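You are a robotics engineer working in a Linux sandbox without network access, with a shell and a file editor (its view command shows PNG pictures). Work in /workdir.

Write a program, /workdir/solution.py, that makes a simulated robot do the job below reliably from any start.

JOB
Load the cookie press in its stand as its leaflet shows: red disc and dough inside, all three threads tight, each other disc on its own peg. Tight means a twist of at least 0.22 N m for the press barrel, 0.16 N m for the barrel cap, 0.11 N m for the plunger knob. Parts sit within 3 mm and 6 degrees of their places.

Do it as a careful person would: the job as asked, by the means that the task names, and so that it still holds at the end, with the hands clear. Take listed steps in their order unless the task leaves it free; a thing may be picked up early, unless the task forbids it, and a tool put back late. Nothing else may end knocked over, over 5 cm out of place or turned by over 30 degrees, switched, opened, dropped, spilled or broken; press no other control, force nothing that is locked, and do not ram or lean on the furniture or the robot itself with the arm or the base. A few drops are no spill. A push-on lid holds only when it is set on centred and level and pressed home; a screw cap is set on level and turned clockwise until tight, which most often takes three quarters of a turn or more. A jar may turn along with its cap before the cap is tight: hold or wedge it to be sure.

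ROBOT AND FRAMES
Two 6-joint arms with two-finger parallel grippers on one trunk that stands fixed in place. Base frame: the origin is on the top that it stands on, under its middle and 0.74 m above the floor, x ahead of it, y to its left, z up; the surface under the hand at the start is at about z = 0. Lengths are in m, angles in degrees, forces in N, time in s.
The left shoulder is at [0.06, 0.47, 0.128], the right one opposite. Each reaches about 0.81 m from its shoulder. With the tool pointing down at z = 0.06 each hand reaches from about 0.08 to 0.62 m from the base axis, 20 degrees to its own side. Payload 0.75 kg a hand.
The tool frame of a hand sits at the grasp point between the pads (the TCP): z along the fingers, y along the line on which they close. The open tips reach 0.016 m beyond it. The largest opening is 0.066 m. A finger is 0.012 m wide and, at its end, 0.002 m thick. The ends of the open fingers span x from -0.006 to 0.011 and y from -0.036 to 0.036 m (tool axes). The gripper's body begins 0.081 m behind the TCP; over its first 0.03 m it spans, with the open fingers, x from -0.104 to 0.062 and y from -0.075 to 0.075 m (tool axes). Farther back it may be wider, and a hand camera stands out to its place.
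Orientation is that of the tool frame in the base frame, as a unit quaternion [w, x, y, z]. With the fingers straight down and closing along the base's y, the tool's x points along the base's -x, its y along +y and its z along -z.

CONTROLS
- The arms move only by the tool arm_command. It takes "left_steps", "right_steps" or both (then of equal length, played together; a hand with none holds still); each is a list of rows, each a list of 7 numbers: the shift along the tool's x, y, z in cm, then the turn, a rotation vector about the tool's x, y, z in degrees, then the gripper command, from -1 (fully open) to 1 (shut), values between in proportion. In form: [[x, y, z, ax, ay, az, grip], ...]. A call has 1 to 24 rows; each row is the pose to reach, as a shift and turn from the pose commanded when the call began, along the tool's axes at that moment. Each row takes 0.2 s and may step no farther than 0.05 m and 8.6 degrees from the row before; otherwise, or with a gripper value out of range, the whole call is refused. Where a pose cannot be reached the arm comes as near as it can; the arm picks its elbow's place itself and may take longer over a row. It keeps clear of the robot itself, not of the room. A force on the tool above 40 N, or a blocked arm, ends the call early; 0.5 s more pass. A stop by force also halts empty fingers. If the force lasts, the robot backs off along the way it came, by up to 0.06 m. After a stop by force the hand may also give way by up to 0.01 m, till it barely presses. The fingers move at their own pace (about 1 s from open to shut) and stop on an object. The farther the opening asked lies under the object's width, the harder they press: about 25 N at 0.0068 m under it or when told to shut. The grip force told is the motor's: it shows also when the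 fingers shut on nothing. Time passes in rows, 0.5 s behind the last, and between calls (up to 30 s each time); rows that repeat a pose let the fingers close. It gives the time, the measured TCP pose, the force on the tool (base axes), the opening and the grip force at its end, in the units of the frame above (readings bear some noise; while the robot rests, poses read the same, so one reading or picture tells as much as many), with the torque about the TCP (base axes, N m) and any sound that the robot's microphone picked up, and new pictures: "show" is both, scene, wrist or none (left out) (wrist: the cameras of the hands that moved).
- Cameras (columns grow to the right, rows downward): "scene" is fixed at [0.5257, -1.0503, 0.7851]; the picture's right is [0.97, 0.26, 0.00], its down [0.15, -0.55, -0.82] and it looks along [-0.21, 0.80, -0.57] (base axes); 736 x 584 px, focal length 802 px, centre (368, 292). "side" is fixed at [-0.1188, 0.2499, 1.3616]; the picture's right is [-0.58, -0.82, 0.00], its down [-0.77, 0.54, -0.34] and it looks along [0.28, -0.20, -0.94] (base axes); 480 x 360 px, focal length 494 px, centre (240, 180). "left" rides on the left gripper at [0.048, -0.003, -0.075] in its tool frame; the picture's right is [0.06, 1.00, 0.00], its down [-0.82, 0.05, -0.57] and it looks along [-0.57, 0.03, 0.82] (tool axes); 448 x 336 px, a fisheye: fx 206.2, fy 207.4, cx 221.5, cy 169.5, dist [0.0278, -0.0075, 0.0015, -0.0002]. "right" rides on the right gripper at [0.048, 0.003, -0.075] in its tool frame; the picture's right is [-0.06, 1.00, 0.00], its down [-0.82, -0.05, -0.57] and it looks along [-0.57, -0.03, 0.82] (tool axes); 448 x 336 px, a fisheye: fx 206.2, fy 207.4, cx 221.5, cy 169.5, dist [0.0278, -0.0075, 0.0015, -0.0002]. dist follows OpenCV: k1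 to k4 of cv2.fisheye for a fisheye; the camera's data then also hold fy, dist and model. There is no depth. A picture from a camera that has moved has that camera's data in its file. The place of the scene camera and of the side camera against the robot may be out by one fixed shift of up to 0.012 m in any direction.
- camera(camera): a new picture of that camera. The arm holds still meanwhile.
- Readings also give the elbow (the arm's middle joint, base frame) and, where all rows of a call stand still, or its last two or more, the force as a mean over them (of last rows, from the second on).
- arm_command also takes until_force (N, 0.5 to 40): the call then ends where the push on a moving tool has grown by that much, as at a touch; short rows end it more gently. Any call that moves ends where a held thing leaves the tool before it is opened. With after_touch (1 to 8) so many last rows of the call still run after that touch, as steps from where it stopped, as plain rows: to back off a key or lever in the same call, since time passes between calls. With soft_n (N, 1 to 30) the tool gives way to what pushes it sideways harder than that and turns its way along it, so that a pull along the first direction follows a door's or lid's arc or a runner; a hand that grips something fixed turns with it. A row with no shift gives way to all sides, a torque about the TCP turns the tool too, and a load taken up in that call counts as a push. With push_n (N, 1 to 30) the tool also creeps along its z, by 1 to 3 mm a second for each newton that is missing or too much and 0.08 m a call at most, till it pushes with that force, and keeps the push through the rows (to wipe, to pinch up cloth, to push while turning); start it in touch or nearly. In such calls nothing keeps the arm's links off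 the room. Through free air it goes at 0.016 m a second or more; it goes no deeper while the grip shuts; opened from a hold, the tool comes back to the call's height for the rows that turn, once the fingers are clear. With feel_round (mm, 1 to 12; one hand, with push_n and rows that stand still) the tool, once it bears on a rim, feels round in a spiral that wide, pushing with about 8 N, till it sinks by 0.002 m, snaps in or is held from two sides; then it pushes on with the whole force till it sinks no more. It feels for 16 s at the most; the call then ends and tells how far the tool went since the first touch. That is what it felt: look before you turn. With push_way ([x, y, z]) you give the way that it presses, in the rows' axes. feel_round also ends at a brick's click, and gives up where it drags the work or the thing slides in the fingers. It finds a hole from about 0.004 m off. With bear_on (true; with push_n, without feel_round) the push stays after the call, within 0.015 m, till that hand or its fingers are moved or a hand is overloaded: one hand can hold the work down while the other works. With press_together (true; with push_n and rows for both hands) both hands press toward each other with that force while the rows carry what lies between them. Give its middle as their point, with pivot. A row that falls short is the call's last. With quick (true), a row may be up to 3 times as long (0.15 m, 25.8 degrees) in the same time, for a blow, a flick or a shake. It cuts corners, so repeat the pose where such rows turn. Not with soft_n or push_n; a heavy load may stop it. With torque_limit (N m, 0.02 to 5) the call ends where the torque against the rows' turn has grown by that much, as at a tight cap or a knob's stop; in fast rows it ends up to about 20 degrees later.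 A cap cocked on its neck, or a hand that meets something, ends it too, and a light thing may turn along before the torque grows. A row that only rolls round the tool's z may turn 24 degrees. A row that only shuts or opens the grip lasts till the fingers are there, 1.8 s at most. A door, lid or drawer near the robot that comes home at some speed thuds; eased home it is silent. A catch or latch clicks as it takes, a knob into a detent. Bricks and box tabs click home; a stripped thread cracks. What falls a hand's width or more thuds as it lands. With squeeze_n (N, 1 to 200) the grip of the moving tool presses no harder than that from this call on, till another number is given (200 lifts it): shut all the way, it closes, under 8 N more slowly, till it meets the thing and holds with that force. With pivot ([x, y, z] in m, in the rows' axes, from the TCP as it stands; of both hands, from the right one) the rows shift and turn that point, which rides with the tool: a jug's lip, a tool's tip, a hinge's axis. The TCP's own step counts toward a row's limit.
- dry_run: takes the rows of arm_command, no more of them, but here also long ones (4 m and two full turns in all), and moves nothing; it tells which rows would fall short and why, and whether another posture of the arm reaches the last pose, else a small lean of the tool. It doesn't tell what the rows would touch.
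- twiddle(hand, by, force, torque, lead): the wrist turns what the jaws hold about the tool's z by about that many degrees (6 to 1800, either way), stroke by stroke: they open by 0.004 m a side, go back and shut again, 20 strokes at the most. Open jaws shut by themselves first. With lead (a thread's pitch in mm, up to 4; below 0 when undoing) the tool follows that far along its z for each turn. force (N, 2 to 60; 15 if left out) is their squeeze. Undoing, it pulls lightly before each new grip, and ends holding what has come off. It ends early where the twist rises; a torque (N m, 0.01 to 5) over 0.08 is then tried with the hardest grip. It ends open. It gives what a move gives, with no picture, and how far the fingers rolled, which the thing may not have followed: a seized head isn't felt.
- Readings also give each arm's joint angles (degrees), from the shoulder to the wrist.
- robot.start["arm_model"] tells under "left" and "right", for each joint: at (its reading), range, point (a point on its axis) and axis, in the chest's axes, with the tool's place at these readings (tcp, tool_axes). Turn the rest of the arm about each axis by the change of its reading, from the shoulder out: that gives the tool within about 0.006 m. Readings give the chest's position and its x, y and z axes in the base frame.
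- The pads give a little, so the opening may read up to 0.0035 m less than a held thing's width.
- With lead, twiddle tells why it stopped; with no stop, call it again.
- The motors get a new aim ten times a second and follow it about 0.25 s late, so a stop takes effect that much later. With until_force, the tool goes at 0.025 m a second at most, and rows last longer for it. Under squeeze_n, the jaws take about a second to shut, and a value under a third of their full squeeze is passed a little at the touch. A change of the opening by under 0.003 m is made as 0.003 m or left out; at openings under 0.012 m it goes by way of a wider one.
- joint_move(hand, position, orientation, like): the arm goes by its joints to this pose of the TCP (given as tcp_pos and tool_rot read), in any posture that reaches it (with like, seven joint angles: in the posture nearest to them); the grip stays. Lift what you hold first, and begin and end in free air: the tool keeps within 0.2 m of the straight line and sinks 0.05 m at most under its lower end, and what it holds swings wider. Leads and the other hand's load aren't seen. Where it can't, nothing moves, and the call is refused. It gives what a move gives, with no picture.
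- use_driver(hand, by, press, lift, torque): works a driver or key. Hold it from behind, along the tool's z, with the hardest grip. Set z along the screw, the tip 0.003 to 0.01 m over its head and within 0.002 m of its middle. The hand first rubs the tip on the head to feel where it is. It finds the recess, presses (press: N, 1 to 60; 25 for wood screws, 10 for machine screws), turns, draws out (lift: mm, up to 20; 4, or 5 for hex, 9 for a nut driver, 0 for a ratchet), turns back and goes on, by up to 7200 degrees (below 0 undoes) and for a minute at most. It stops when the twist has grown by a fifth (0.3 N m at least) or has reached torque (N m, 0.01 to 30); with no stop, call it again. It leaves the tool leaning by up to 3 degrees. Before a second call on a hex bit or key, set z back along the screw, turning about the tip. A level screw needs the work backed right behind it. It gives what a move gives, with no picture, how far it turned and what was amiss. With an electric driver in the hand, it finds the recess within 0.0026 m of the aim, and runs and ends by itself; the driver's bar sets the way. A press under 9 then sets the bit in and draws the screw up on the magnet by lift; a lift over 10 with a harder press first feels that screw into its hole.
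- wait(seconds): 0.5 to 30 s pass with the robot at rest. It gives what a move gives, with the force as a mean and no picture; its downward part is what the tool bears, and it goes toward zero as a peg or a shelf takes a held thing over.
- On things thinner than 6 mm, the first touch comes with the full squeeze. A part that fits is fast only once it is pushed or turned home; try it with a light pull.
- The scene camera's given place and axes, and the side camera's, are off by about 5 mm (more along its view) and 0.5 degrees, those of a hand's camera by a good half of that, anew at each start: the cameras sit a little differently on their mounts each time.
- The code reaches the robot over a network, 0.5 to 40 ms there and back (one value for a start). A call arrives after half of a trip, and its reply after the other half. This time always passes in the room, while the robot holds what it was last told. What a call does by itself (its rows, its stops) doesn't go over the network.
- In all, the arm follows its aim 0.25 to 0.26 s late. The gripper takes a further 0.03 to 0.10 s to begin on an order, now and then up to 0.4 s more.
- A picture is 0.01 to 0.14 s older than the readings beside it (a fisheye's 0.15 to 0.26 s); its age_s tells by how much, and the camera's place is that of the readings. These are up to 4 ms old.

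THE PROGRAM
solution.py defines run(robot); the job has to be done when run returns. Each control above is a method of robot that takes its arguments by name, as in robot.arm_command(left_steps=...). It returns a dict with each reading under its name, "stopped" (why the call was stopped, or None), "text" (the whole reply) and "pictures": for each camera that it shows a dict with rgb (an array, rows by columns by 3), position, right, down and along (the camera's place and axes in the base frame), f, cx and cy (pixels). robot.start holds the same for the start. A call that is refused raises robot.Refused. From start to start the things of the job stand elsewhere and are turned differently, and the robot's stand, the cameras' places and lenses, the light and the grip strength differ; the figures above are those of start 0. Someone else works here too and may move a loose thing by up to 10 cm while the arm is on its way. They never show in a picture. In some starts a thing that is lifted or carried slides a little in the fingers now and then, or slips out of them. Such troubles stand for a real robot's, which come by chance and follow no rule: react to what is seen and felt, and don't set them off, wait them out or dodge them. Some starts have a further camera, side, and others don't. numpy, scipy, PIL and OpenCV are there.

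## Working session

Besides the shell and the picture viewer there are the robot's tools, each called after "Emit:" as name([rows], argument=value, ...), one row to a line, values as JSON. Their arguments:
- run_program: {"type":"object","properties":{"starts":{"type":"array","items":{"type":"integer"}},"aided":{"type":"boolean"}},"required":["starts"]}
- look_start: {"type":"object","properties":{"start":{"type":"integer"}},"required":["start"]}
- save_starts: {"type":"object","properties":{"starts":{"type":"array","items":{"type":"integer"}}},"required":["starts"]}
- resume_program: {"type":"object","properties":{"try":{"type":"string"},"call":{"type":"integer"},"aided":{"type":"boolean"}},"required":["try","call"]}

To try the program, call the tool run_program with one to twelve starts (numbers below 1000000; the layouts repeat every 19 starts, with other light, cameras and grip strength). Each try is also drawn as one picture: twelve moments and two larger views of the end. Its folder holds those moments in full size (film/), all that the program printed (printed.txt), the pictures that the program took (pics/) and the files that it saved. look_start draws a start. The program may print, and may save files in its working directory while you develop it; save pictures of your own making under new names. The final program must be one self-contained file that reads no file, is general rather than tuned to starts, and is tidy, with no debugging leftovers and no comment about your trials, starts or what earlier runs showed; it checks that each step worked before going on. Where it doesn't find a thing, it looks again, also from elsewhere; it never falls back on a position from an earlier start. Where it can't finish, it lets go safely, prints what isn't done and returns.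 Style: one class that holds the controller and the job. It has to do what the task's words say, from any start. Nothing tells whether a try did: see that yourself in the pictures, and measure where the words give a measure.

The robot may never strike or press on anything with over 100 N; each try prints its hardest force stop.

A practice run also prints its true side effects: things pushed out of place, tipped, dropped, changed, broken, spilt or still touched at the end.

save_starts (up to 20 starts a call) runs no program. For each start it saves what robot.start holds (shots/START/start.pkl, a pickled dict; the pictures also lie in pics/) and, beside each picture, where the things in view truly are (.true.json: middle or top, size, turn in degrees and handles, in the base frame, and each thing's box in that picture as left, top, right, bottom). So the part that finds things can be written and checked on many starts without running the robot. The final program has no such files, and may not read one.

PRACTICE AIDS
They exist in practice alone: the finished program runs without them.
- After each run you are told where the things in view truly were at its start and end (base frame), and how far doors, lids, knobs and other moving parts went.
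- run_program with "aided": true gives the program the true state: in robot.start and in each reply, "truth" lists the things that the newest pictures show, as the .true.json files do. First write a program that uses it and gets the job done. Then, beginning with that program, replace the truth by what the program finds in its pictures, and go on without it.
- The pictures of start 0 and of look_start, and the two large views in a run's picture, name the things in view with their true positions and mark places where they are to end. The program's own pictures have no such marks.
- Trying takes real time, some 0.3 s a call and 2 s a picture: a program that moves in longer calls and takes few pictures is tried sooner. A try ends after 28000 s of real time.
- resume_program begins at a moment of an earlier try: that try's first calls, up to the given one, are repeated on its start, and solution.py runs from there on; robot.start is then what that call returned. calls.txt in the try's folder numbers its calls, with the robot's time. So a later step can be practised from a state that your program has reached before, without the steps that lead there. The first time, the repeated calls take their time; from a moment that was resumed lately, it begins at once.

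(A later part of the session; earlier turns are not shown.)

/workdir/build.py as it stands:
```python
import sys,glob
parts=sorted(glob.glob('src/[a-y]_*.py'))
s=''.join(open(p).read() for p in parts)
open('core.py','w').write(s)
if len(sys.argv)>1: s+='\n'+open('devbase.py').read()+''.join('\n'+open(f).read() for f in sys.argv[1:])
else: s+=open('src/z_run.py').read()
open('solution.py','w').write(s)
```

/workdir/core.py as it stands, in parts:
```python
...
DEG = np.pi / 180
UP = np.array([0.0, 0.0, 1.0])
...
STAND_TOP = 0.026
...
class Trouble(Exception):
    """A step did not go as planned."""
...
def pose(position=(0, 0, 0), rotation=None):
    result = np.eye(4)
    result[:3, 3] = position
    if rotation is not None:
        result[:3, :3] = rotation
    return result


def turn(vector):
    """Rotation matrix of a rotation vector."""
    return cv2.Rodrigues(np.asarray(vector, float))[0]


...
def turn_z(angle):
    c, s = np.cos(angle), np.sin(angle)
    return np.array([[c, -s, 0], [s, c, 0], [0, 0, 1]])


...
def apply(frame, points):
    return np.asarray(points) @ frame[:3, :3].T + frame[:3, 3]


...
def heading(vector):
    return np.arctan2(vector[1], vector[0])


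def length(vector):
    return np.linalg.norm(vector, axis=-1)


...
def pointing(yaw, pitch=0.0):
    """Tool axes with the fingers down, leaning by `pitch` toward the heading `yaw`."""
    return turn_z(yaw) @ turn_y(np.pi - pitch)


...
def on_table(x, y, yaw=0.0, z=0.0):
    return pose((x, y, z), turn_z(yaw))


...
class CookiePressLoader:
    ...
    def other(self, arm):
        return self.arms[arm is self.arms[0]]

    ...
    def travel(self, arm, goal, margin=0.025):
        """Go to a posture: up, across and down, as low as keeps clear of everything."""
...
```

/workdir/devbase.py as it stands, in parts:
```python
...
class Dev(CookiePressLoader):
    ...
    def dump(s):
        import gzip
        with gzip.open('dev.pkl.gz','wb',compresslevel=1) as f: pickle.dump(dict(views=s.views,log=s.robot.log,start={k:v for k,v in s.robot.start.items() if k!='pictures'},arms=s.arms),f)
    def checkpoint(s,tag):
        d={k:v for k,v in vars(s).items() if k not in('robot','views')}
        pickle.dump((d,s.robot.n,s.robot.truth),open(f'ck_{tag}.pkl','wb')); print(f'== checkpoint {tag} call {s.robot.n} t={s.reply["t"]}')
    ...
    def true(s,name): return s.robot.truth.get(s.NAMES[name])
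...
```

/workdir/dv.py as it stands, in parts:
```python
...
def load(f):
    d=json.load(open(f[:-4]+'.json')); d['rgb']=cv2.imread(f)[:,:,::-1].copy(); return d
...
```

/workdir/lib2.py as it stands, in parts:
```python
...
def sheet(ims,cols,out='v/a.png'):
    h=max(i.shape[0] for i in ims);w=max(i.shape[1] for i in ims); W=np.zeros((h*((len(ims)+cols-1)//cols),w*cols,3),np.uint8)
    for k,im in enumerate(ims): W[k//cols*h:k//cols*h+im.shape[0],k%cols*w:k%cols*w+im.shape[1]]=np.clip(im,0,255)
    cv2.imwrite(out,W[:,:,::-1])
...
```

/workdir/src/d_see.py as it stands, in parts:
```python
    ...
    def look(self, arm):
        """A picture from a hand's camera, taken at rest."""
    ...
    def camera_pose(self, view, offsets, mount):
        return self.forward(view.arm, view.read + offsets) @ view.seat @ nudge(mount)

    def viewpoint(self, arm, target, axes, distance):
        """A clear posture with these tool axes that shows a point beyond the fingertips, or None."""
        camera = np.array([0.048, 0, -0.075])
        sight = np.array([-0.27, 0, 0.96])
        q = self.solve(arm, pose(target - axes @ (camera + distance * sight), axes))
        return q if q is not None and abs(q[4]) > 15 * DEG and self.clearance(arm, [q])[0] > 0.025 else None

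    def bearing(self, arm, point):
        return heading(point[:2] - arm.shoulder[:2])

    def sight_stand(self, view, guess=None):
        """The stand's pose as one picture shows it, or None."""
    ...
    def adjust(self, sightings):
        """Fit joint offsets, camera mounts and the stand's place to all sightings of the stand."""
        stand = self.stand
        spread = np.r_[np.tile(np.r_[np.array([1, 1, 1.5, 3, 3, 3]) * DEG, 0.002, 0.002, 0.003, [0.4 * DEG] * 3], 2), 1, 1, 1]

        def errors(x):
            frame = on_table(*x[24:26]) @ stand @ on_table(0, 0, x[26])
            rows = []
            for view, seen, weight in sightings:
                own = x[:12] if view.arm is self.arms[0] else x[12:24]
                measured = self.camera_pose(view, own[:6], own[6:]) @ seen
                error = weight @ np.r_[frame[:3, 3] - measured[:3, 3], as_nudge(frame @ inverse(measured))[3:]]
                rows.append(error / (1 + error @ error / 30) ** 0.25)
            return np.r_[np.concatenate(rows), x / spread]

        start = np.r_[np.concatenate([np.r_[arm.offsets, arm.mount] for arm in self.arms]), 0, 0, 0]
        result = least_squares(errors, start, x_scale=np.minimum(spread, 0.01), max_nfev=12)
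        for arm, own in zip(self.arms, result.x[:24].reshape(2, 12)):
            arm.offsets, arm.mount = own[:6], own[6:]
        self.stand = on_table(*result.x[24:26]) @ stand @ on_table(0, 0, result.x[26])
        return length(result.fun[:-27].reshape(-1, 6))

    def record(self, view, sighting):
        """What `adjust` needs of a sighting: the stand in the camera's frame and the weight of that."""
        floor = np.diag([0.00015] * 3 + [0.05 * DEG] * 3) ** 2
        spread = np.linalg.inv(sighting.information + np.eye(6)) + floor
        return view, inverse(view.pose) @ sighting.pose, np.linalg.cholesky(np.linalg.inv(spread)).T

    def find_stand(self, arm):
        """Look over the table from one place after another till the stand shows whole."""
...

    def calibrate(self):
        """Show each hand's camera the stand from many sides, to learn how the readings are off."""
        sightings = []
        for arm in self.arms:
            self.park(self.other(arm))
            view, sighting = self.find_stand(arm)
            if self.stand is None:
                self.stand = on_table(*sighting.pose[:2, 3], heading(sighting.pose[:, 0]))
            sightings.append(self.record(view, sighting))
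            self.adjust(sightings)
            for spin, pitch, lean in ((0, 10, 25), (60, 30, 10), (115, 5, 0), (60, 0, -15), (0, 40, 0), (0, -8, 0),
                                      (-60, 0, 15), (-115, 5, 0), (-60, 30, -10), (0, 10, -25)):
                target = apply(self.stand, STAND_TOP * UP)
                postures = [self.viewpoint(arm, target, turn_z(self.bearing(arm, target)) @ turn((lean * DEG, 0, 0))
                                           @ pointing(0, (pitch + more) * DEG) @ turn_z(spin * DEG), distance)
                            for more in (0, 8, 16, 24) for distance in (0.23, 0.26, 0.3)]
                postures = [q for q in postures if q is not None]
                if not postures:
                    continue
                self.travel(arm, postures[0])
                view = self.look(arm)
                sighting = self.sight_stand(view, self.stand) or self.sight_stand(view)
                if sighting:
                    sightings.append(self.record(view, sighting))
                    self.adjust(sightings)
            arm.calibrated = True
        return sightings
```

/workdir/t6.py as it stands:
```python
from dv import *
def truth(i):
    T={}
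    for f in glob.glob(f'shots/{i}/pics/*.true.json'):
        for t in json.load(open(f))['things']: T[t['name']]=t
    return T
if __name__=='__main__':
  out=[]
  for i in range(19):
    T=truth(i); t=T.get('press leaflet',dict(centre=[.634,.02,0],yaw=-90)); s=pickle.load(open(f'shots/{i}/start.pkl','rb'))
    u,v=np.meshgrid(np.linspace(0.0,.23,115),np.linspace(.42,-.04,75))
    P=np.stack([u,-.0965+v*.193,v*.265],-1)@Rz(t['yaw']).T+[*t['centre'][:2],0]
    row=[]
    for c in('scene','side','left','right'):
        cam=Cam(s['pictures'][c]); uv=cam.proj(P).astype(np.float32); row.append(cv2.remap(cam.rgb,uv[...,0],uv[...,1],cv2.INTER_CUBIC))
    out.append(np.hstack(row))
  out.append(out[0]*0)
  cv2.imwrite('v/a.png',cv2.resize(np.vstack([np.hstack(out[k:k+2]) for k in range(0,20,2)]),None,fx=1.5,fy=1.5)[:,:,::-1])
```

```bash
cd /workdir && cat > t14.py <<'EOF'
from t6 import truth
import numpy as np, cv2, pickle
N=dict(stand='press stand',ring='nose ring',barrel='press barrel',dough='chilled dough log',plunger='press plunger',cap='barrel cap',knob='plunger knob',leaflet='press leaflet',red='red disc',drainer='ribbed drainer')
for i in range(19):
    T=truth(i); print(i,' '.join(f"{k[:4]}({T[n]['centre'][0]*100:.0f},{T[n]['centre'][1]*100:.0f}"+(f",{T[n]['yaw']:.0f})" if k in('stand','barrel','leaflet','drainer') else ')') for k,n in N.items() if n in T))
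ims=[cv2.resize(pickle.load(open(f'shots/{i}/start.pkl','rb'))['pictures']['scene']['rgb'][100:560,150:736],(390,306),interpolation=cv2.INTER_AREA) for i in range(19)]
from lib2 import sheet
sheet(ims,5)
EOF
python3 t14.py
```

```text
0 stan(21,-5,155) ring(43,34) barr(48,20,-3) doug(26,25) plun(14,12) cap(26,12) knob(39,13) leaf(63,-3,-90) red(30,-27) drai(34,-28,-112)
1 stan(30,-8,-144) ring(12,13) barr(45,16,11) doug(23,28) plun(48,-3) cap(25,10) knob(49,-16) leaf(63,-3,-90) red(31,-30) drai(34,-30,-97)
2 stan(31,0,-91) ring(17,-2) barr(28,19,43) doug(28,29) plun(22,41) cap(17,12) knob(39,31) leaf(63,2,-90) red(32,-30) drai(35,-30,-77)
3 stan(30,-2,-92) ring(16,2) barr(48,10,-125) doug(21,29) plun(37,18) cap(34,34) knob(43,-2) leaf(63,2,-90) red(28,-27) drai(31,-27,-97)
4 stan(31,3,-90) ring(14,3) barr(46,36,113) doug(30,38) plun(43,-3) cap(29,25) knob(11,22) leaf(60,6,-87) red(30,-25) drai(34,-25,-82)
5 stan(30,-5,-95) ring(45,26) barr(13,4,-98) doug(23,31) plun(37,38) cap(44,-9) knob(43,9) leaf(61,6,-89) red(29,-29) drai(32,-29,-89)
6 stan(32,-6,16) ring(4,14) barr(22,38,-125) doug(24,24) plun(42,24) cap(38,11) knob(11,-4) leaf(58,-2,-90) red(16,-24) drai(20,-24,-97)
7 stan(37,2,-170) ring(27,18) barr(14,-1,-109) doug(25,33) plun(48,27) cap(46,16) knob(40,-11) leaf(62,1,-89) red(31,-22) drai(35,-22,-84)
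8 stan(39,-11,175) ring(46,22) barr(21,0,57) doug(28,31) plun(34,5) cap(36,13) knob(13,12) leaf(63,2,-90) red(28,-25) drai(32,-25,-87)
9 stan(31,-8,-95) ring(16,-12) barr(13,0,122) doug(39,24) plun(50,5) cap(53,24) knob(44,-2) leaf(63,-3,-90) red(32,-35) drai(36,-34,-79)
10 stan(17,-8,-93) ring(15,13) barr(39,23,-15) doug(20,24) plun(30,-17) cap(36,-8) knob(36,13) leaf(58,-3,-90) red(19,-26) drai(22,-27,-100)
11 stan(29,-2,-90) ring(11,9) barr(58,31,-4) doug(18,26) plun(42,22) cap(45,10) knob(44,-11) red(40,-26)
12 stan(25,-8,151) ring(21,14) barr(43,14,-3) doug(33,34) plun(47,-8) cap(30,17) knob(46,30) leaf(63,2,-90) red(27,-28) drai(30,-28,-92)
13 stan(24,-5,9) ring(41,10) barr(46,34,53) doug(29,19) plun(45,-3) cap(26,29) knob(27,8) leaf(63,6,-91) red(30,-25) drai(34,-23,-67)
14 stan(19,-6,-65) ring(14,14) barr(39,6,10) doug(31,24) plun(44,22) cap(39,-3) knob(46,-12) leaf(61,11,-88) red(31,-27) drai(35,-27,-88)
15 stan(21,-7,-90) ring(34,-16) barr(25,12,123) doug(12,23) plun(7,10) cap(39,33) knob(10,-7) leaf(53,-3,-90) red(9,-30)
16 stan(21,-8,27) ring(16,10) barr(10,29,-85) doug(24,25) plun(38,40) cap(39,12) knob(38,-9) leaf(57,-2,-91) red(20,-27) drai(24,-27,-94)
17 stan(31,-2,-90) ring(45,9) barr(17,10,41) doug(30,27) plun(45,-12) cap(50,31) knob(13,-5) leaf(62,-4,-90) red(25,-28) drai(28,-27,-81)
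18 stan(26,3,-93) ring(12,3) barr(4,18,121) doug(21,38) plun(37,6) cap(40,-5) knob(8,-6) leaf(58,7,-90) red(23,-21) drai(26,-21,-87)
```

View /workdir/v/a.png

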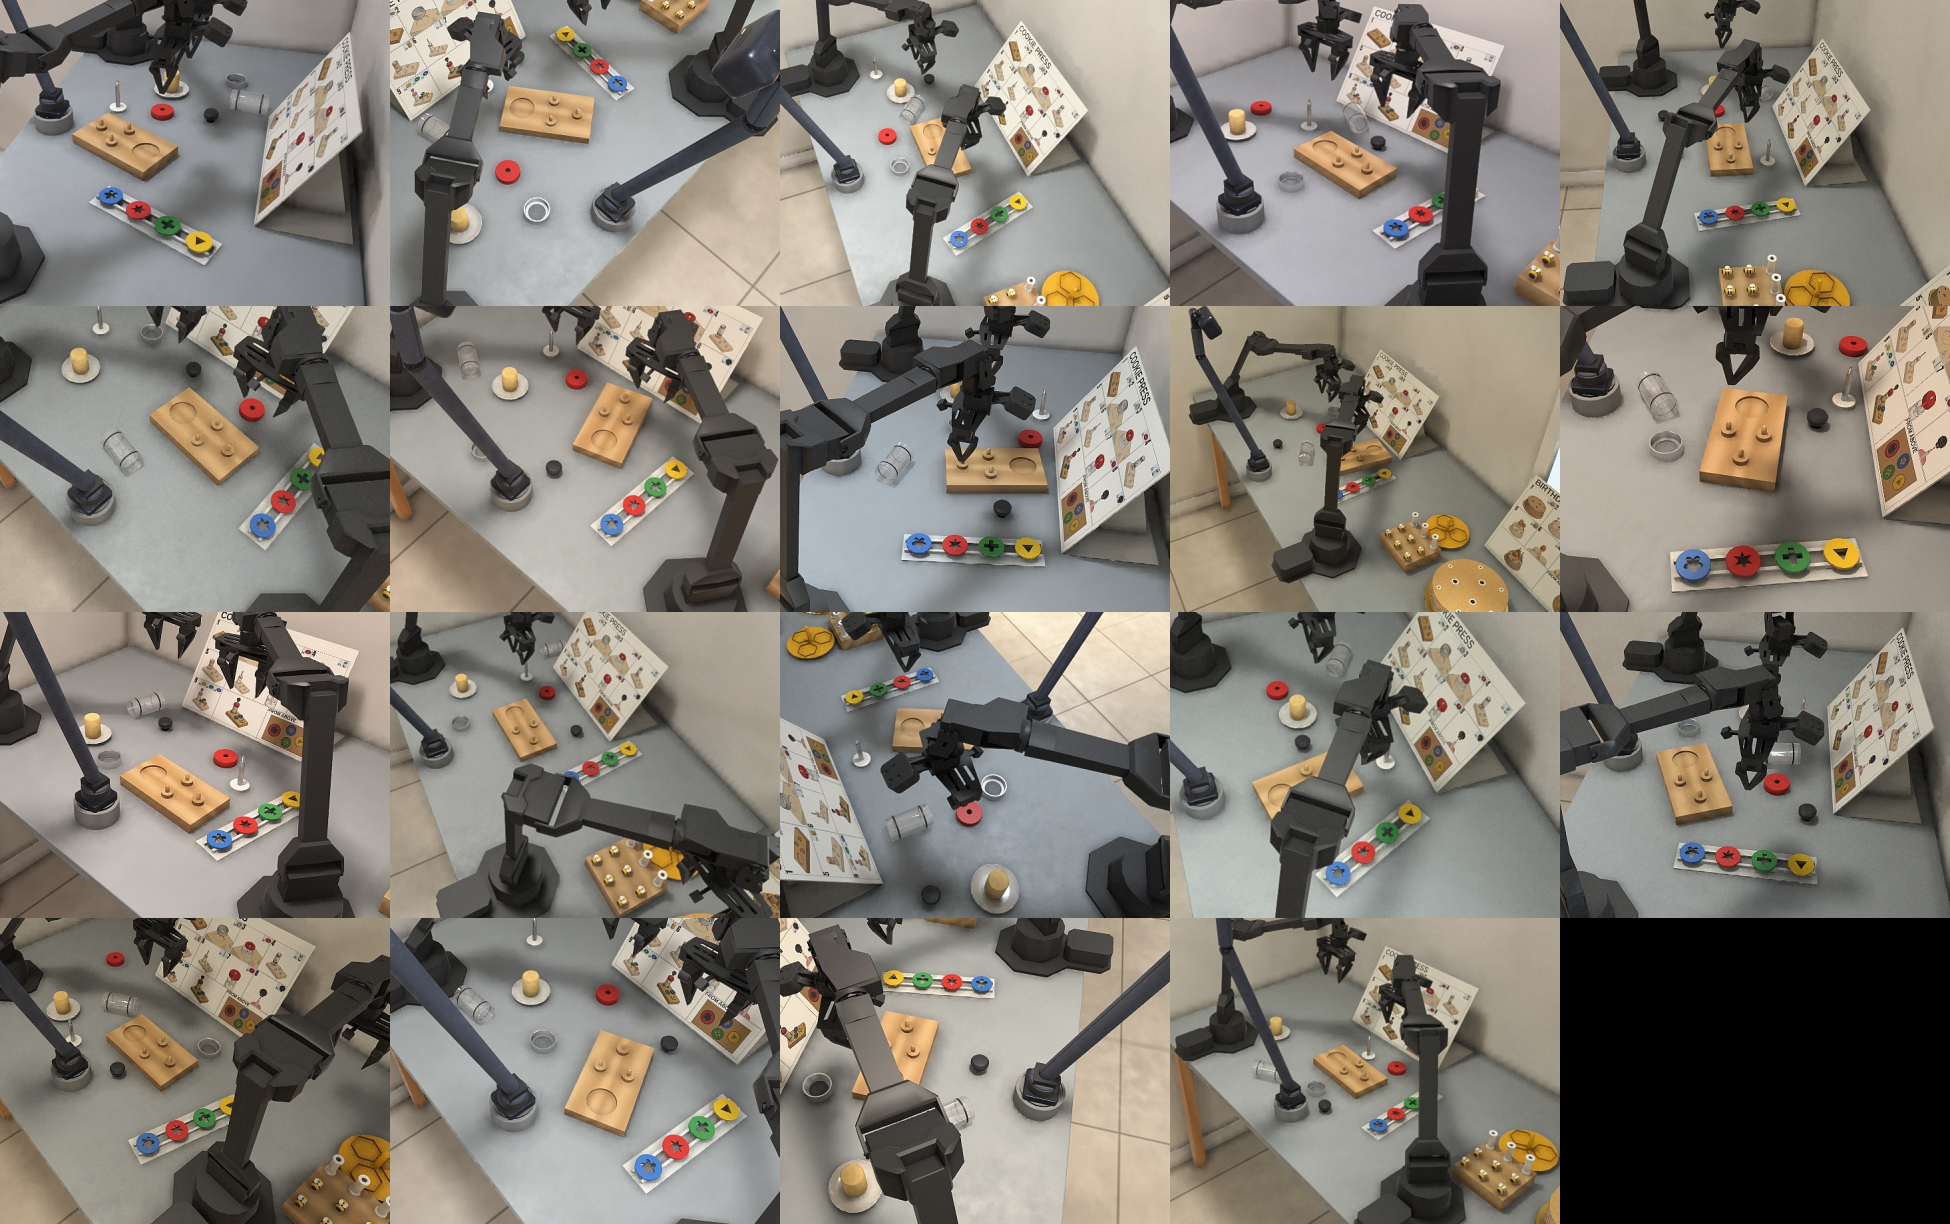

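```bash
cd /workdir && python3 - <<'EOF'
s=open('src/d_see.py').read()
a=s.index('    def calibrate(self):')
s=s[:a]+'''    def show_stand(self, arm, sightings):
        """Show a hand's camera the stand from many sides; False if the stand has moved meanwhile."""
        for spin, pitch, lean in ((0, 10, 25), (60, 30, 10), (115, 5, 0), (60, 0, -15), (0, 40, 0), (0, -8, 0),
                                  (-60, 0, 15), (-115, 5, 0), (-60, 30, -10), (0, 10, -25)):
            target = apply(self.stand, STAND_TOP * UP)
            postures = [self.viewpoint(arm, target, turn_z(self.bearing(arm, target)) @ turn((lean * DEG, 0, 0))
                                       @ pointing(0, (pitch + more) * DEG) @ turn_z(spin * DEG), distance)
                        for more in (0, 8, 16, 24) for distance in (0.23, 0.26, 0.3)]
            postures = [q for q in postures if q is not None]
            if postures:
                self.travel(arm, postures[0])
                view = self.look(arm)
                sighting = self.sight_stand(view, self.stand) or self.sight_stand(view)
                if sighting:
                    sightings.append(self.record(view, sighting))
                    if self.adjust(sightings).max() > 0.012:
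                        return False
        return sum(view.arm is arm for view, _, _ in sightings) > 5

    def calibrate(self):
        """Learn how the readings are off. The first arm also looks last, to be sure that the stand kept still."""
        for _ in range(5):
            sightings = []
            for turn_number, arm in enumerate(self.arms + self.arms[:1]):
                self.park(self.other(arm))
                view, sighting = self.find_stand(arm)
                if not sightings:
                    self.stand = on_table(*sighting.pose[:2, 3], heading(sighting.pose[:, 0]))
                sightings.append(self.record(view, sighting))
                misfits = self.adjust(sightings)
                if turn_number == 2 and misfits[-1] < 0.002 and np.sort(misfits)[-3] < 0.002:
                    return
                if turn_number == 2 or not self.show_stand(arm, sightings):
                    break
                arm.calibrated = True
        raise Trouble("the arms could not be calibrated")
'''
s=s.replace('''        """Fit joint offsets, camera mounts and the stand's place to all sightings of the stand."""''','''        """Fit joint offsets, camera mounts and the stand's place to its sightings; returns how far each is off."""''')
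s=s.replace('''        return length(result.fun[:-27].reshape(-1, 6))
''','''        return np.array([length((self.camera_pose(view, view.arm.offsets, view.arm.mount) @ seen - self.stand)[:2, 3])
                         for view, seen, _ in sightings])
''')
open('src/d_see.py','w').write(s)
EOF
cat > e4.py <<'EOF'
class D2(Dev):
    def adjust(s,sg):
        m=super().adjust(sg); s.mis=m; s.sg=sg
        if m.max()>.012: print('jump',(m*1000).round(1))
        return m
    def park(s,arm):
        if hasattr(s,'mis'): print('mis',s.robot.n,(s.mis*1000).round(1))
        super().park(arm)
def run(robot):
    c=D2(robot); L,R=c.arms
    try:
        c.calibrate(); print('final',(c.mis*1000).round(1),'stand err',(c.stand[:2,3]-c.true('stand')['centre'][:2])*1000); del c.mis
        for a in c.arms: print(a.name,a.offsets/DEG,a.mount[:3]*1000,a.mount[3:]/DEG)
        c.checkpoint('cal'); c.ncal=len(c.views)
        for arm in (L,R):
            c.park(c.other(arm))
            for x,y in ((.56,0),(.5,.1),(.5,.3),(.3,.3),(.3,.1),(.1,.1),(.1,.3)):
                P=np.array([x,y*arm.side,0])
                Q=[c.viewpoint(arm,P,pointing(c.bearing(arm,P),p*DEG),d) for p in (0,10,20,30,40,50) for d in (.32,.28,.36)]
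                Q=[q for q in Q if q is not None]
                if not Q: print('no view',arm.name,x,y); continue
                c.travel(arm,Q[0]); c.look(arm); c.views[-1]['tag']=(x,y*arm.side)
        c.robot.camera(camera='scene'); print(c.reply['t'])
    except Exception: traceback.print_exc(file=sys.stdout,chain=False)
    c.dump()
EOF
python3 build.py x1.py e4.py
```

```text
(no output)
```

Emit:
run_program(starts=[1,2,3,4,5,6], aided=true)

```text
start 1: the program ran to its end; ended at 101 s after 109 calls; force stops 0; side effects: none; picture: runs/042_start1/film.png
truly, at the start (base frame, m): press stand middle [0.296, -0.085, 0.028], turned -144.0 degrees; nose ring middle [0.125, 0.127, 0.01], turned -96.0 degrees; blue disc middle [0.233, -0.29, 0.016], turned -97.0 degrees; red disc middle [0.306, -0.299, 0.016], turned -97.0 degrees; green disc middle [0.38, -0.308, 0.016], turned -97.0 degrees; yellow disc middle [0.453, -0.318, 0.016], turned -97.0 degrees; chilled dough log middle [0.228, 0.275, 0.034], turned -99.0 degrees; press plunger middle [0.484, -0.033, 0.045], turned 63.0 degrees; press barrel middle [0.449, 0.155, 0.026], turned 11.0 degrees; barrel cap middle [0.248, 0.104, 0.009], turned -51.0 degrees; plunger knob middle [0.489, -0.16, 0.016], turned -69.0 degrees; press leaflet middle [0.634, -0.03, 0.133], turned -90.0 degrees; ribbed drainer middle [0.343, -0.304, 0.007], turned -97.0 degrees; white saucer middle [0.228, 0.275, 0.007], turned -99.0 degrees; sugar bee middle [0.305, -0.58, 0.038], turned 0.0 degrees; sugar bee middle [0.253, -0.58, 0.038], turned 0.0 degrees
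truly, at the end (base frame, m): press stand middle [0.296, -0.085, 0.028], turned -144.0 degrees; nose ring middle [0.125, 0.127, 0.01], turned -96.0 degrees; blue disc middle [0.233, -0.29, 0.016], turned -97.0 degrees; red disc middle [0.306, -0.299, 0.016], turned -97.0 degrees; green disc middle [0.38, -0.308, 0.016], turned -97.0 degrees; yellow disc middle [0.453, -0.318, 0.016], turned -97.0 degrees; chilled dough log middle [0.228, 0.275, 0.034], turned -99.0 degrees; press plunger middle [0.484, -0.033, 0.045], turned 63.0 degrees; press barrel middle [0.449, 0.155, 0.026], turned 11.0 degrees; barrel cap middle [0.248, 0.104, 0.009], turned -51.0 degrees; plunger knob middle [0.489, -0.16, 0.016], turned -69.0 degrees; white saucer middle [0.228, 0.275, 0.007], turned -99.0 degrees; ribbed drainer middle [0.343, -0.304, 0.007], turned -97.0 degrees
mis 34 [0.2 0.2 0.1 0.3 0.5 0.5 0.1 0.3 0.1 0.2 0.5]
mis 65 [0.6 0.2 0.  0.2 0.5 0.4 0.1 0.3 0.1 0.3 0.4 0.3 0.1 0.6 0.1 0.1 0.2 0.1 0.2 1.2 0.1]
final [0.6 0.2 0.  0.2 0.5 0.4 0.1 0.3 0.1 0.3 0.4 0.3 0.1 0.6 0.1 0.1 0.2 0.1 0.2 1.2 0.1 0.1] stand err [ 1.65 -2.61]
left [-0.81  0.42  0.05  0.2  -2.57 -3.17] [ 0.55  2.91 -1.28] [-0.08  0.19  0.04]
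right [-2.58 -0.15  0.21  3.75  2.41 -2.01] [-3.46 -0.13 10.  ] [-0.22 -0.    0.07]
== checkpoint cal call 70 t=70.0
no view left 0.1 0.3
no view right 0.1 0.3
100.9

start 2: the program ran to its end; ended at 106 s after 112 calls; force stops 0; side effects: none; picture: runs/042_start2/film.png
truly, at the start (base frame, m): press stand middle [0.312, 0.003, 0.028], turned -91.0 degrees; nose ring middle [0.168, -0.015, 0.01], turned -60.0 degrees; blue disc middle [0.245, -0.319, 0.016], turned -77.0 degrees; red disc middle [0.317, -0.303, 0.016], turned -77.0 degrees; green disc middle [0.389, -0.286, 0.016], turned -77.0 degrees; yellow disc middle [0.461, -0.27, 0.016], turned -77.0 degrees; chilled dough log middle [0.275, 0.29, 0.034], turned -90.0 degrees; press plunger middle [0.22, 0.41, 0.045], turned 17.0 degrees; press barrel middle [0.283, 0.188, 0.026], turned 43.0 degrees; barrel cap middle [0.168, 0.118, 0.009], turned 169.0 degrees; plunger knob middle [0.391, 0.309, 0.016], turned 86.0 degrees; white saucer middle [0.275, 0.29, 0.007], turned -90.0 degrees; ribbed drainer middle [0.353, -0.295, 0.007], turned -77.0 degrees; press leaflet middle [0.634, 0.02, 0.133], turned -90.0 degrees; cake pillar middle [0.357, -0.53, 0.05], turned -90.0 degrees; sugar bee middle [0.305, -0.53, 0.038], turned 0.0 degrees
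truly, at the end (base frame, m): press stand middle [0.312, 0.003, 0.028], turned -91.0 degrees; nose ring middle [0.168, -0.015, 0.01], turned -60.0 degrees; blue disc middle [0.245, -0.319, 0.016], turned -77.0 degrees; red disc middle [0.317, -0.303, 0.016], turned -77.0 degrees; green disc middle [0.389, -0.286, 0.016], turned -77.0 degrees; yellow disc middle [0.461, -0.27, 0.016], turned -77.0 degrees; chilled dough log middle [0.275, 0.29, 0.034], turned -90.0 degrees; press plunger middle [0.22, 0.41, 0.045], turned 17.0 degrees; press barrel middle [0.283, 0.188, 0.026], turned 43.0 degrees; barrel cap middle [0.168, 0.118, 0.009], turned 169.0 degrees; plunger knob middle [0.391, 0.309, 0.016], turned 86.0 degrees; white saucer middle [0.275, 0.29, 0.007], turned -90.0 degrees; ribbed drainer middle [0.353, -0.295, 0.007], turned -77.0 degrees
mis 34 [0.6 0.  0.1 0.4 0.3 0.2 0.3 0.4 0.1 0.5 0.3]
mis 68 [0.7 0.1 0.1 0.5 0.4 0.2 0.2 0.4 0.1 0.6 0.2 0.6 0.3 0.3 0.2 0.6 0.6 0.4 0.6 0.1 0.5 0.2]
final [0.7 0.2 0.1 0.5 0.4 0.2 0.2 0.4 0.1 0.6 0.3 0.6 0.3 0.3 0.2 0.6 0.6 0.4 0.6 0.1 0.5 0.2 0.4] stand err [8.1  4.83]
left [ 1.58 -0.07  0.3  -1.14  0.5   0.9 ] [-2.19  0.08 -5.29] [-0.39  0.08  0.18]
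right [-0.98 -0.02 -0.45  4.4  -2.36  0.31] [-0.84  1.34 -5.4 ] [-0.08  0.18  0.17]
== checkpoint cal call 73 t=74.8
no view left 0.1 0.3
no view right 0.1 0.3
105.8

start 3: the program ran to its end; ended at 108 s after 112 calls; force stops 0; side effects: none; picture: runs/042_start3/film.png
truly, at the start (base frame, m): press stand middle [0.303, -0.02, 0.028], turned -92.0 degrees; nose ring middle [0.159, 0.016, 0.01], turned 44.0 degrees; blue disc middle [0.202, -0.26, 0.016], turned -97.0 degrees; red disc middle [0.276, -0.269, 0.016], turned -97.0 degrees; green disc middle [0.349, -0.278, 0.016], turned -97.0 degrees; yellow disc middle [0.423, -0.287, 0.016], turned -97.0 degrees; chilled dough log middle [0.212, 0.29, 0.034], turned -88.0 degrees; press plunger middle [0.37, 0.175, 0.045], turned 158.0 degrees; press barrel middle [0.479, 0.101, 0.026], turned -125.0 degrees; barrel cap middle [0.339, 0.345, 0.009], turned 74.0 degrees; plunger knob middle [0.43, -0.022, 0.016], turned 68.0 degrees; ribbed drainer middle [0.312, -0.274, 0.007], turned -97.0 degrees; white saucer middle [0.212, 0.29, 0.007], turned -88.0 degrees; press leaflet middle [0.634, 0.02, 0.133], turned -90.0 degrees; cake pillar middle [0.357, -0.53, 0.05], turned -90.0 degrees; sugar bee middle [0.305, -0.53, 0.038], turned 0.0 degrees
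truly, at the end (base frame, m): press stand middle [0.303, -0.02, 0.028], turned -92.0 degrees; nose ring middle [0.159, 0.016, 0.01], turned 44.0 degrees; blue disc middle [0.202, -0.26, 0.016], turned -97.0 degrees; red disc middle [0.276, -0.269, 0.016], turned -97.0 degrees; green disc middle [0.349, -0.278, 0.016], turned -97.0 degrees; yellow disc middle [0.423, -0.287, 0.016], turned -97.0 degrees; chilled dough log middle [0.212, 0.29, 0.034], turned -88.0 degrees; press plunger middle [0.37, 0.175, 0.045], turned 158.0 degrees; press barrel middle [0.479, 0.101, 0.026], turned -125.0 degrees; barrel cap middle [0.339, 0.345, 0.009], turned 74.0 degrees; plunger knob middle [0.43, -0.022, 0.016], turned 68.0 degrees; white saucer middle [0.212, 0.29, 0.007], turned -88.0 degrees; ribbed drainer middle [0.312, -0.274, 0.007], turned -97.0 degrees
mis 34 [0.4 0.1 0.1 0.2 0.5 0.2 0.4 0.2 0.1 0.4 0.3]
mis 68 [0.4 0.1 0.2 0.2 0.5 0.2 0.3 0.2 0.1 0.4 0.3 0.3 0.2 0.3 0.3 0.1 0.2 0.3 0.2 0.3 0.3 0.2]
final [0.4 0.1 0.2 0.2 0.5 0.2 0.3 0.2 0.1 0.4 0.3 0.3 0.2 0.3 0.3 0.1 0.2 0.3 0.2 0.3 0.3 0.2 0.2] stand err [ 2.91 -2.43]
left [-0.58  0.1   0.12  0.27 -2.11 -0.28] [-1.07 -1.1   2.44] [-0.34  0.07  0.11]
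right [-1.48 -0.11  0.25  2.11  0.44 -1.26] [ 1.18 -2.1   3.53] [-0.21 -0.01 -0.07]
== checkpoint cal call 73 t=75.8
no view left 0.1 0.3
no view right 0.1 0.3
107.7

start 4: the program ran to its end; ended at 105 s after 112 calls; force stops 0; side effects: none; picture: runs/042_start4/film.png
truly, at the start (base frame, m): press stand middle [0.31, 0.03, 0.028], turned -90.0 degrees; nose ring middle [0.139, 0.027, 0.01], turned -38.0 degrees; blue disc middle [0.226, -0.264, 0.016], turned -82.0 degrees; red disc middle [0.299, -0.254, 0.016], turned -82.0 degrees; green disc middle [0.372, -0.244, 0.016], turned -82.0 degrees; yellow disc middle [0.446, -0.234, 0.016], turned -82.0 degrees; chilled dough log middle [0.298, 0.379, 0.034], turned -55.0 degrees; press plunger middle [0.428, -0.031, 0.045], turned 177.0 degrees; press barrel middle [0.465, 0.359, 0.026], turned 113.0 degrees; barrel cap middle [0.292, 0.252, 0.009], turned 76.0 degrees; plunger knob middle [0.108, 0.221, 0.016], turned -19.0 degrees; ribbed drainer middle [0.336, -0.249, 0.007], turned -82.0 degrees; white saucer middle [0.298, 0.379, 0.007], turned -55.0 degrees; press leaflet middle [0.604, 0.065, 0.133], turned -87.0 degrees
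truly, at the end (base frame, m): press stand middle [0.31, 0.03, 0.028], turned -90.0 degrees; nose ring middle [0.139, 0.027, 0.01], turned -38.0 degrees; blue disc middle [0.226, -0.264, 0.016], turned -82.0 degrees; red disc middle [0.299, -0.254, 0.016], turned -82.0 degrees; green disc middle [0.372, -0.244, 0.016], turned -82.0 degrees; yellow disc middle [0.446, -0.234, 0.016], turned -82.0 degrees; chilled dough log middle [0.298, 0.379, 0.034], turned -55.0 degrees; press plunger middle [0.428, -0.031, 0.045], turned 177.0 degrees; press barrel middle [0.465, 0.359, 0.026], turned 113.0 degrees; barrel cap middle [0.292, 0.252, 0.009], turned 76.0 degrees; plunger knob middle [0.108, 0.221, 0.016], turned -19.0 degrees; white saucer middle [0.298, 0.379, 0.007], turned -55.0 degrees; ribbed drainer middle [0.336, -0.249, 0.007], turned -82.0 degrees; sugar bee middle [0.253, -0.48, 0.038], turned 0.0 degrees; sugar bee middle [0.305, -0.48, 0.038], turned 0.0 degrees
mis 34 [0.3 0.1 0.2 0.1 0.3 0.2 0.1 0.1 0.1 0.2 0.3]
mis 68 [0.2 0.2 0.2 0.1 0.3 0.3 0.1 0.1 0.1 0.2 0.3 0.5 0.1 0.4 0.3 0.4 0.3 0.2 0.2 0.2]
final [0.2 0.2 0.2 0.2 0.3 0.2 0.  0.2 0.1 0.2 0.3 0.5 0.1 0.4 0.3 0.4 0.3 0.2 0.2 0.2 0.4] stand err [ 3.03 -0.18]
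left [ 0.6  -0.    0.15 -1.37 -0.68  3.8 ] [-0.83 -2.78  5.7 ] [-0.31 -0.08  0.04]
right [ 0.1   0.17 -0.22 -0.23 -0.44 -1.27] [-0.4   1.35 -3.97] [-0.45  0.24  0.15]
== checkpoint cal call 73 t=74.2
no view left 0.1 0.3
no view right 0.1 0.3
105.1

start 5: the program ran to its end; ended at 101 s after 109 calls; force stops 0; side effects: none; picture: runs/042_start5/film.png
truly, at the start (base frame, m): press stand middle [0.297, -0.053, 0.028], turned -95.0 degrees; nose ring middle [0.449, 0.263, 0.01], turned -160.0 degrees; blue disc middle [0.212, -0.289, 0.016], turned -89.0 degrees; red disc middle [0.286, -0.287, 0.016], turned -89.0 degrees; green disc middle [0.36, -0.286, 0.016], turned -89.0 degrees; yellow disc middle [0.434, -0.284, 0.016], turned -89.0 degrees; chilled dough log middle [0.232, 0.307, 0.034], turned -70.0 degrees; press plunger middle [0.367, 0.381, 0.045], turned -3.0 degrees; press barrel middle [0.127, 0.042, 0.026], turned -98.0 degrees; barrel cap middle [0.438, -0.09, 0.009], turned -146.0 degrees; plunger knob middle [0.428, 0.092, 0.016], turned 14.0 degrees; ribbed drainer middle [0.323, -0.287, 0.007], turned -89.0 degrees; press leaflet middle [0.612, 0.063, 0.133], turned -89.0 degrees; white saucer middle [0.232, 0.307, 0.007], turned -70.0 degrees; sugar bee middle [0.305, -0.53, 0.038], turned 0.0 degrees; cake pillar middle [0.357, -0.53, 0.05], turned -90.0 degrees
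truly, at the end (base frame, m): press stand middle [0.297, -0.053, 0.028], turned -95.0 degrees; nose ring middle [0.449, 0.263, 0.01], turned -160.0 degrees; blue disc middle [0.212, -0.289, 0.016], turned -89.0 degrees; red disc middle [0.286, -0.287, 0.016], turned -89.0 degrees; green disc middle [0.36, -0.286, 0.016], turned -89.0 degrees; yellow disc middle [0.434, -0.284, 0.016], turned -89.0 degrees; chilled dough log middle [0.232, 0.307, 0.034], turned -70.0 degrees; press plunger middle [0.367, 0.381, 0.045], turned -3.0 degrees; press barrel middle [0.127, 0.042, 0.026], turned -98.0 degrees; barrel cap middle [0.438, -0.09, 0.009], turned -146.0 degrees; plunger knob middle [0.428, 0.092, 0.016], turned 14.0 degrees; white saucer middle [0.232, 0.307, 0.007], turned -70.0 degrees; ribbed drainer middle [0.323, -0.287, 0.007], turned -89.0 degrees
mis 34 [0.1 0.3 0.2 0.7 0.2 0.3 0.2 0.2 0.3 0.2]
mis 65 [0.1 0.4 0.2 0.7 0.1 0.3 0.2 0.2 0.3 0.2 0.1 0.3 0.1 0.3 0.1 0.  0.2 0.4 0.3]
final [0.  0.4 0.2 0.7 0.1 0.3 0.1 0.2 0.3 0.2 0.1 0.3 0.1 0.3 0.1 0.  0.2 0.4 0.3 0.5] stand err [ 3.63 -1.73]
left [-0.43  0.06 -0.12 -0.03 -1.97  1.24] [-2.81 -3.73 -1.87] [-0.11 -0.08  0.03]
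right [-0.69  0.35 -0.45  0.59  0.73 -0.74] [-0.01 -0.81 -1.43] [0.01 0.09 0.04]
== checkpoint cal call 70 t=69.3
no view left 0.1 0.3
no view right 0.1 0.3
100.7

start 6: the program ran to its end; ended at 102 s after 109 calls; force stops 0; side effects: none; picture: runs/042_start6/film.png
truly, at the start (base frame, m): press stand middle [0.321, -0.058, 0.028], turned 16.0 degrees; nose ring middle [0.04, 0.137, 0.01], turned 18.0 degrees; blue disc middle [0.088, -0.23, 0.016], turned -97.0 degrees; red disc middle [0.161, -0.239, 0.016], turned -97.0 degrees; green disc middle [0.235, -0.248, 0.016], turned -97.0 degrees; yellow disc middle [0.308, -0.256, 0.016], turned -97.0 degrees; chilled dough log middle [0.241, 0.235, 0.034], turned -85.0 degrees; press plunger middle [0.418, 0.242, 0.045], turned -28.0 degrees; press barrel middle [0.222, 0.378, 0.026], turned -125.0 degrees; barrel cap middle [0.381, 0.114, 0.009], turned -34.0 degrees; plunger knob middle [0.113, -0.035, 0.016], turned -75.0 degrees; white saucer middle [0.241, 0.235, 0.007], turned -85.0 degrees; ribbed drainer middle [0.198, -0.243, 0.007], turned -97.0 degrees; press leaflet middle [0.576, -0.017, 0.133], turned -90.0 degrees
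truly, at the end (base frame, m): press stand middle [0.321, -0.058, 0.028], turned 16.0 degrees; nose ring middle [0.04, 0.137, 0.01], turned 18.0 degrees; blue disc middle [0.088, -0.23, 0.016], turned -97.0 degrees; red disc middle [0.161, -0.239, 0.016], turned -97.0 degrees; green disc middle [0.235, -0.248, 0.016], turned -97.0 degrees; yellow disc middle [0.308, -0.256, 0.016], turned -97.0 degrees; chilled dough log middle [0.241, 0.235, 0.034], turned -85.0 degrees; press plunger middle [0.418, 0.242, 0.045], turned -28.0 degrees; press barrel middle [0.222, 0.378, 0.026], turned -125.0 degrees; barrel cap middle [0.381, 0.114, 0.009], turned -34.0 degrees; plunger knob middle [0.113, -0.035, 0.016], turned -75.0 degrees; ribbed drainer middle [0.198, -0.243, 0.007], turned -97.0 degrees; white saucer middle [0.241, 0.235, 0.007], turned -85.0 degrees
mis 34 [0.4 0.1 0.3 0.1 0.2 0.2 0.2 0.1 0.1 0.2 0.3]
mis 65 [0.2 0.  0.3 0.1 0.2 0.2 0.2 0.1 0.1 0.2 0.3 0.3 0.2 1.  0.4 0.1 0.1 0.2 0.2 0.1 0.1]
final [0.3 0.1 0.3 0.1 0.2 0.2 0.2 0.2 0.1 0.2 0.4 0.3 0.2 1.  0.4 0.1 0.1 0.2 0.2 0.1 0.1 0.3] stand err [6.21 0.87]
left [ 0.41  0.09  0.34 -0.48 -1.5  -0.36] [-1.71  0.57  1.69] [0.07 0.25 0.24]
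right [ 0.6   0.23 -0.12 -0.75 -2.27 -2.64] [-0.37 -3.21 -0.88] [-0.23 -0.06 -0.1 ]
== checkpoint cal call 70 t=70.0
no view left 0.1 0.3
no view right 0.1 0.3
101.5
```

```bash
cd /workdir && cat >> lib2.py <<'EOF'
def load(run,start):
    d=pickle.load(gzip.open(f'runs/{int(run):03d}_start{start}/dev.pkl.gz')); V=[]
    for v in d['views']:
        v=SimpleNamespace(**v); v.rgb=v.rgb.astype(np.float32); v.free=v.free.astype(np.float32); V.append(v)
    d['views']=V; return d
NAMES=dict(stand='press stand',ring='nose ring',barrel='press barrel',dough='chilled dough log',plunger='press plunger',cap='barrel cap',knob='plunger knob',leaflet='press leaflet',red='red disc',blue='blue disc',green='green disc',yellow='yellow disc',saucer='white saucer',drainer='ribbed drainer')
EOF
cat > t15.py <<'EOF'
from lib2 import *
V=[v for v in load(42,sys.argv[1])['views'] if hasattr(v,'tag')]
ims=[]
for v in V:
    im=np.ascontiguousarray(np.clip(v.rgb*(.6+.4*v.free[...,None]),0,255).astype(np.uint8)[::-1,::-1]); cv2.putText(im,str(v.tag),(3,14),0,.5,(255,255,0),1); ims.append(im)
sheet(ims,4)
EOF
python3 t15.py 4
```

```text
(no output)
```

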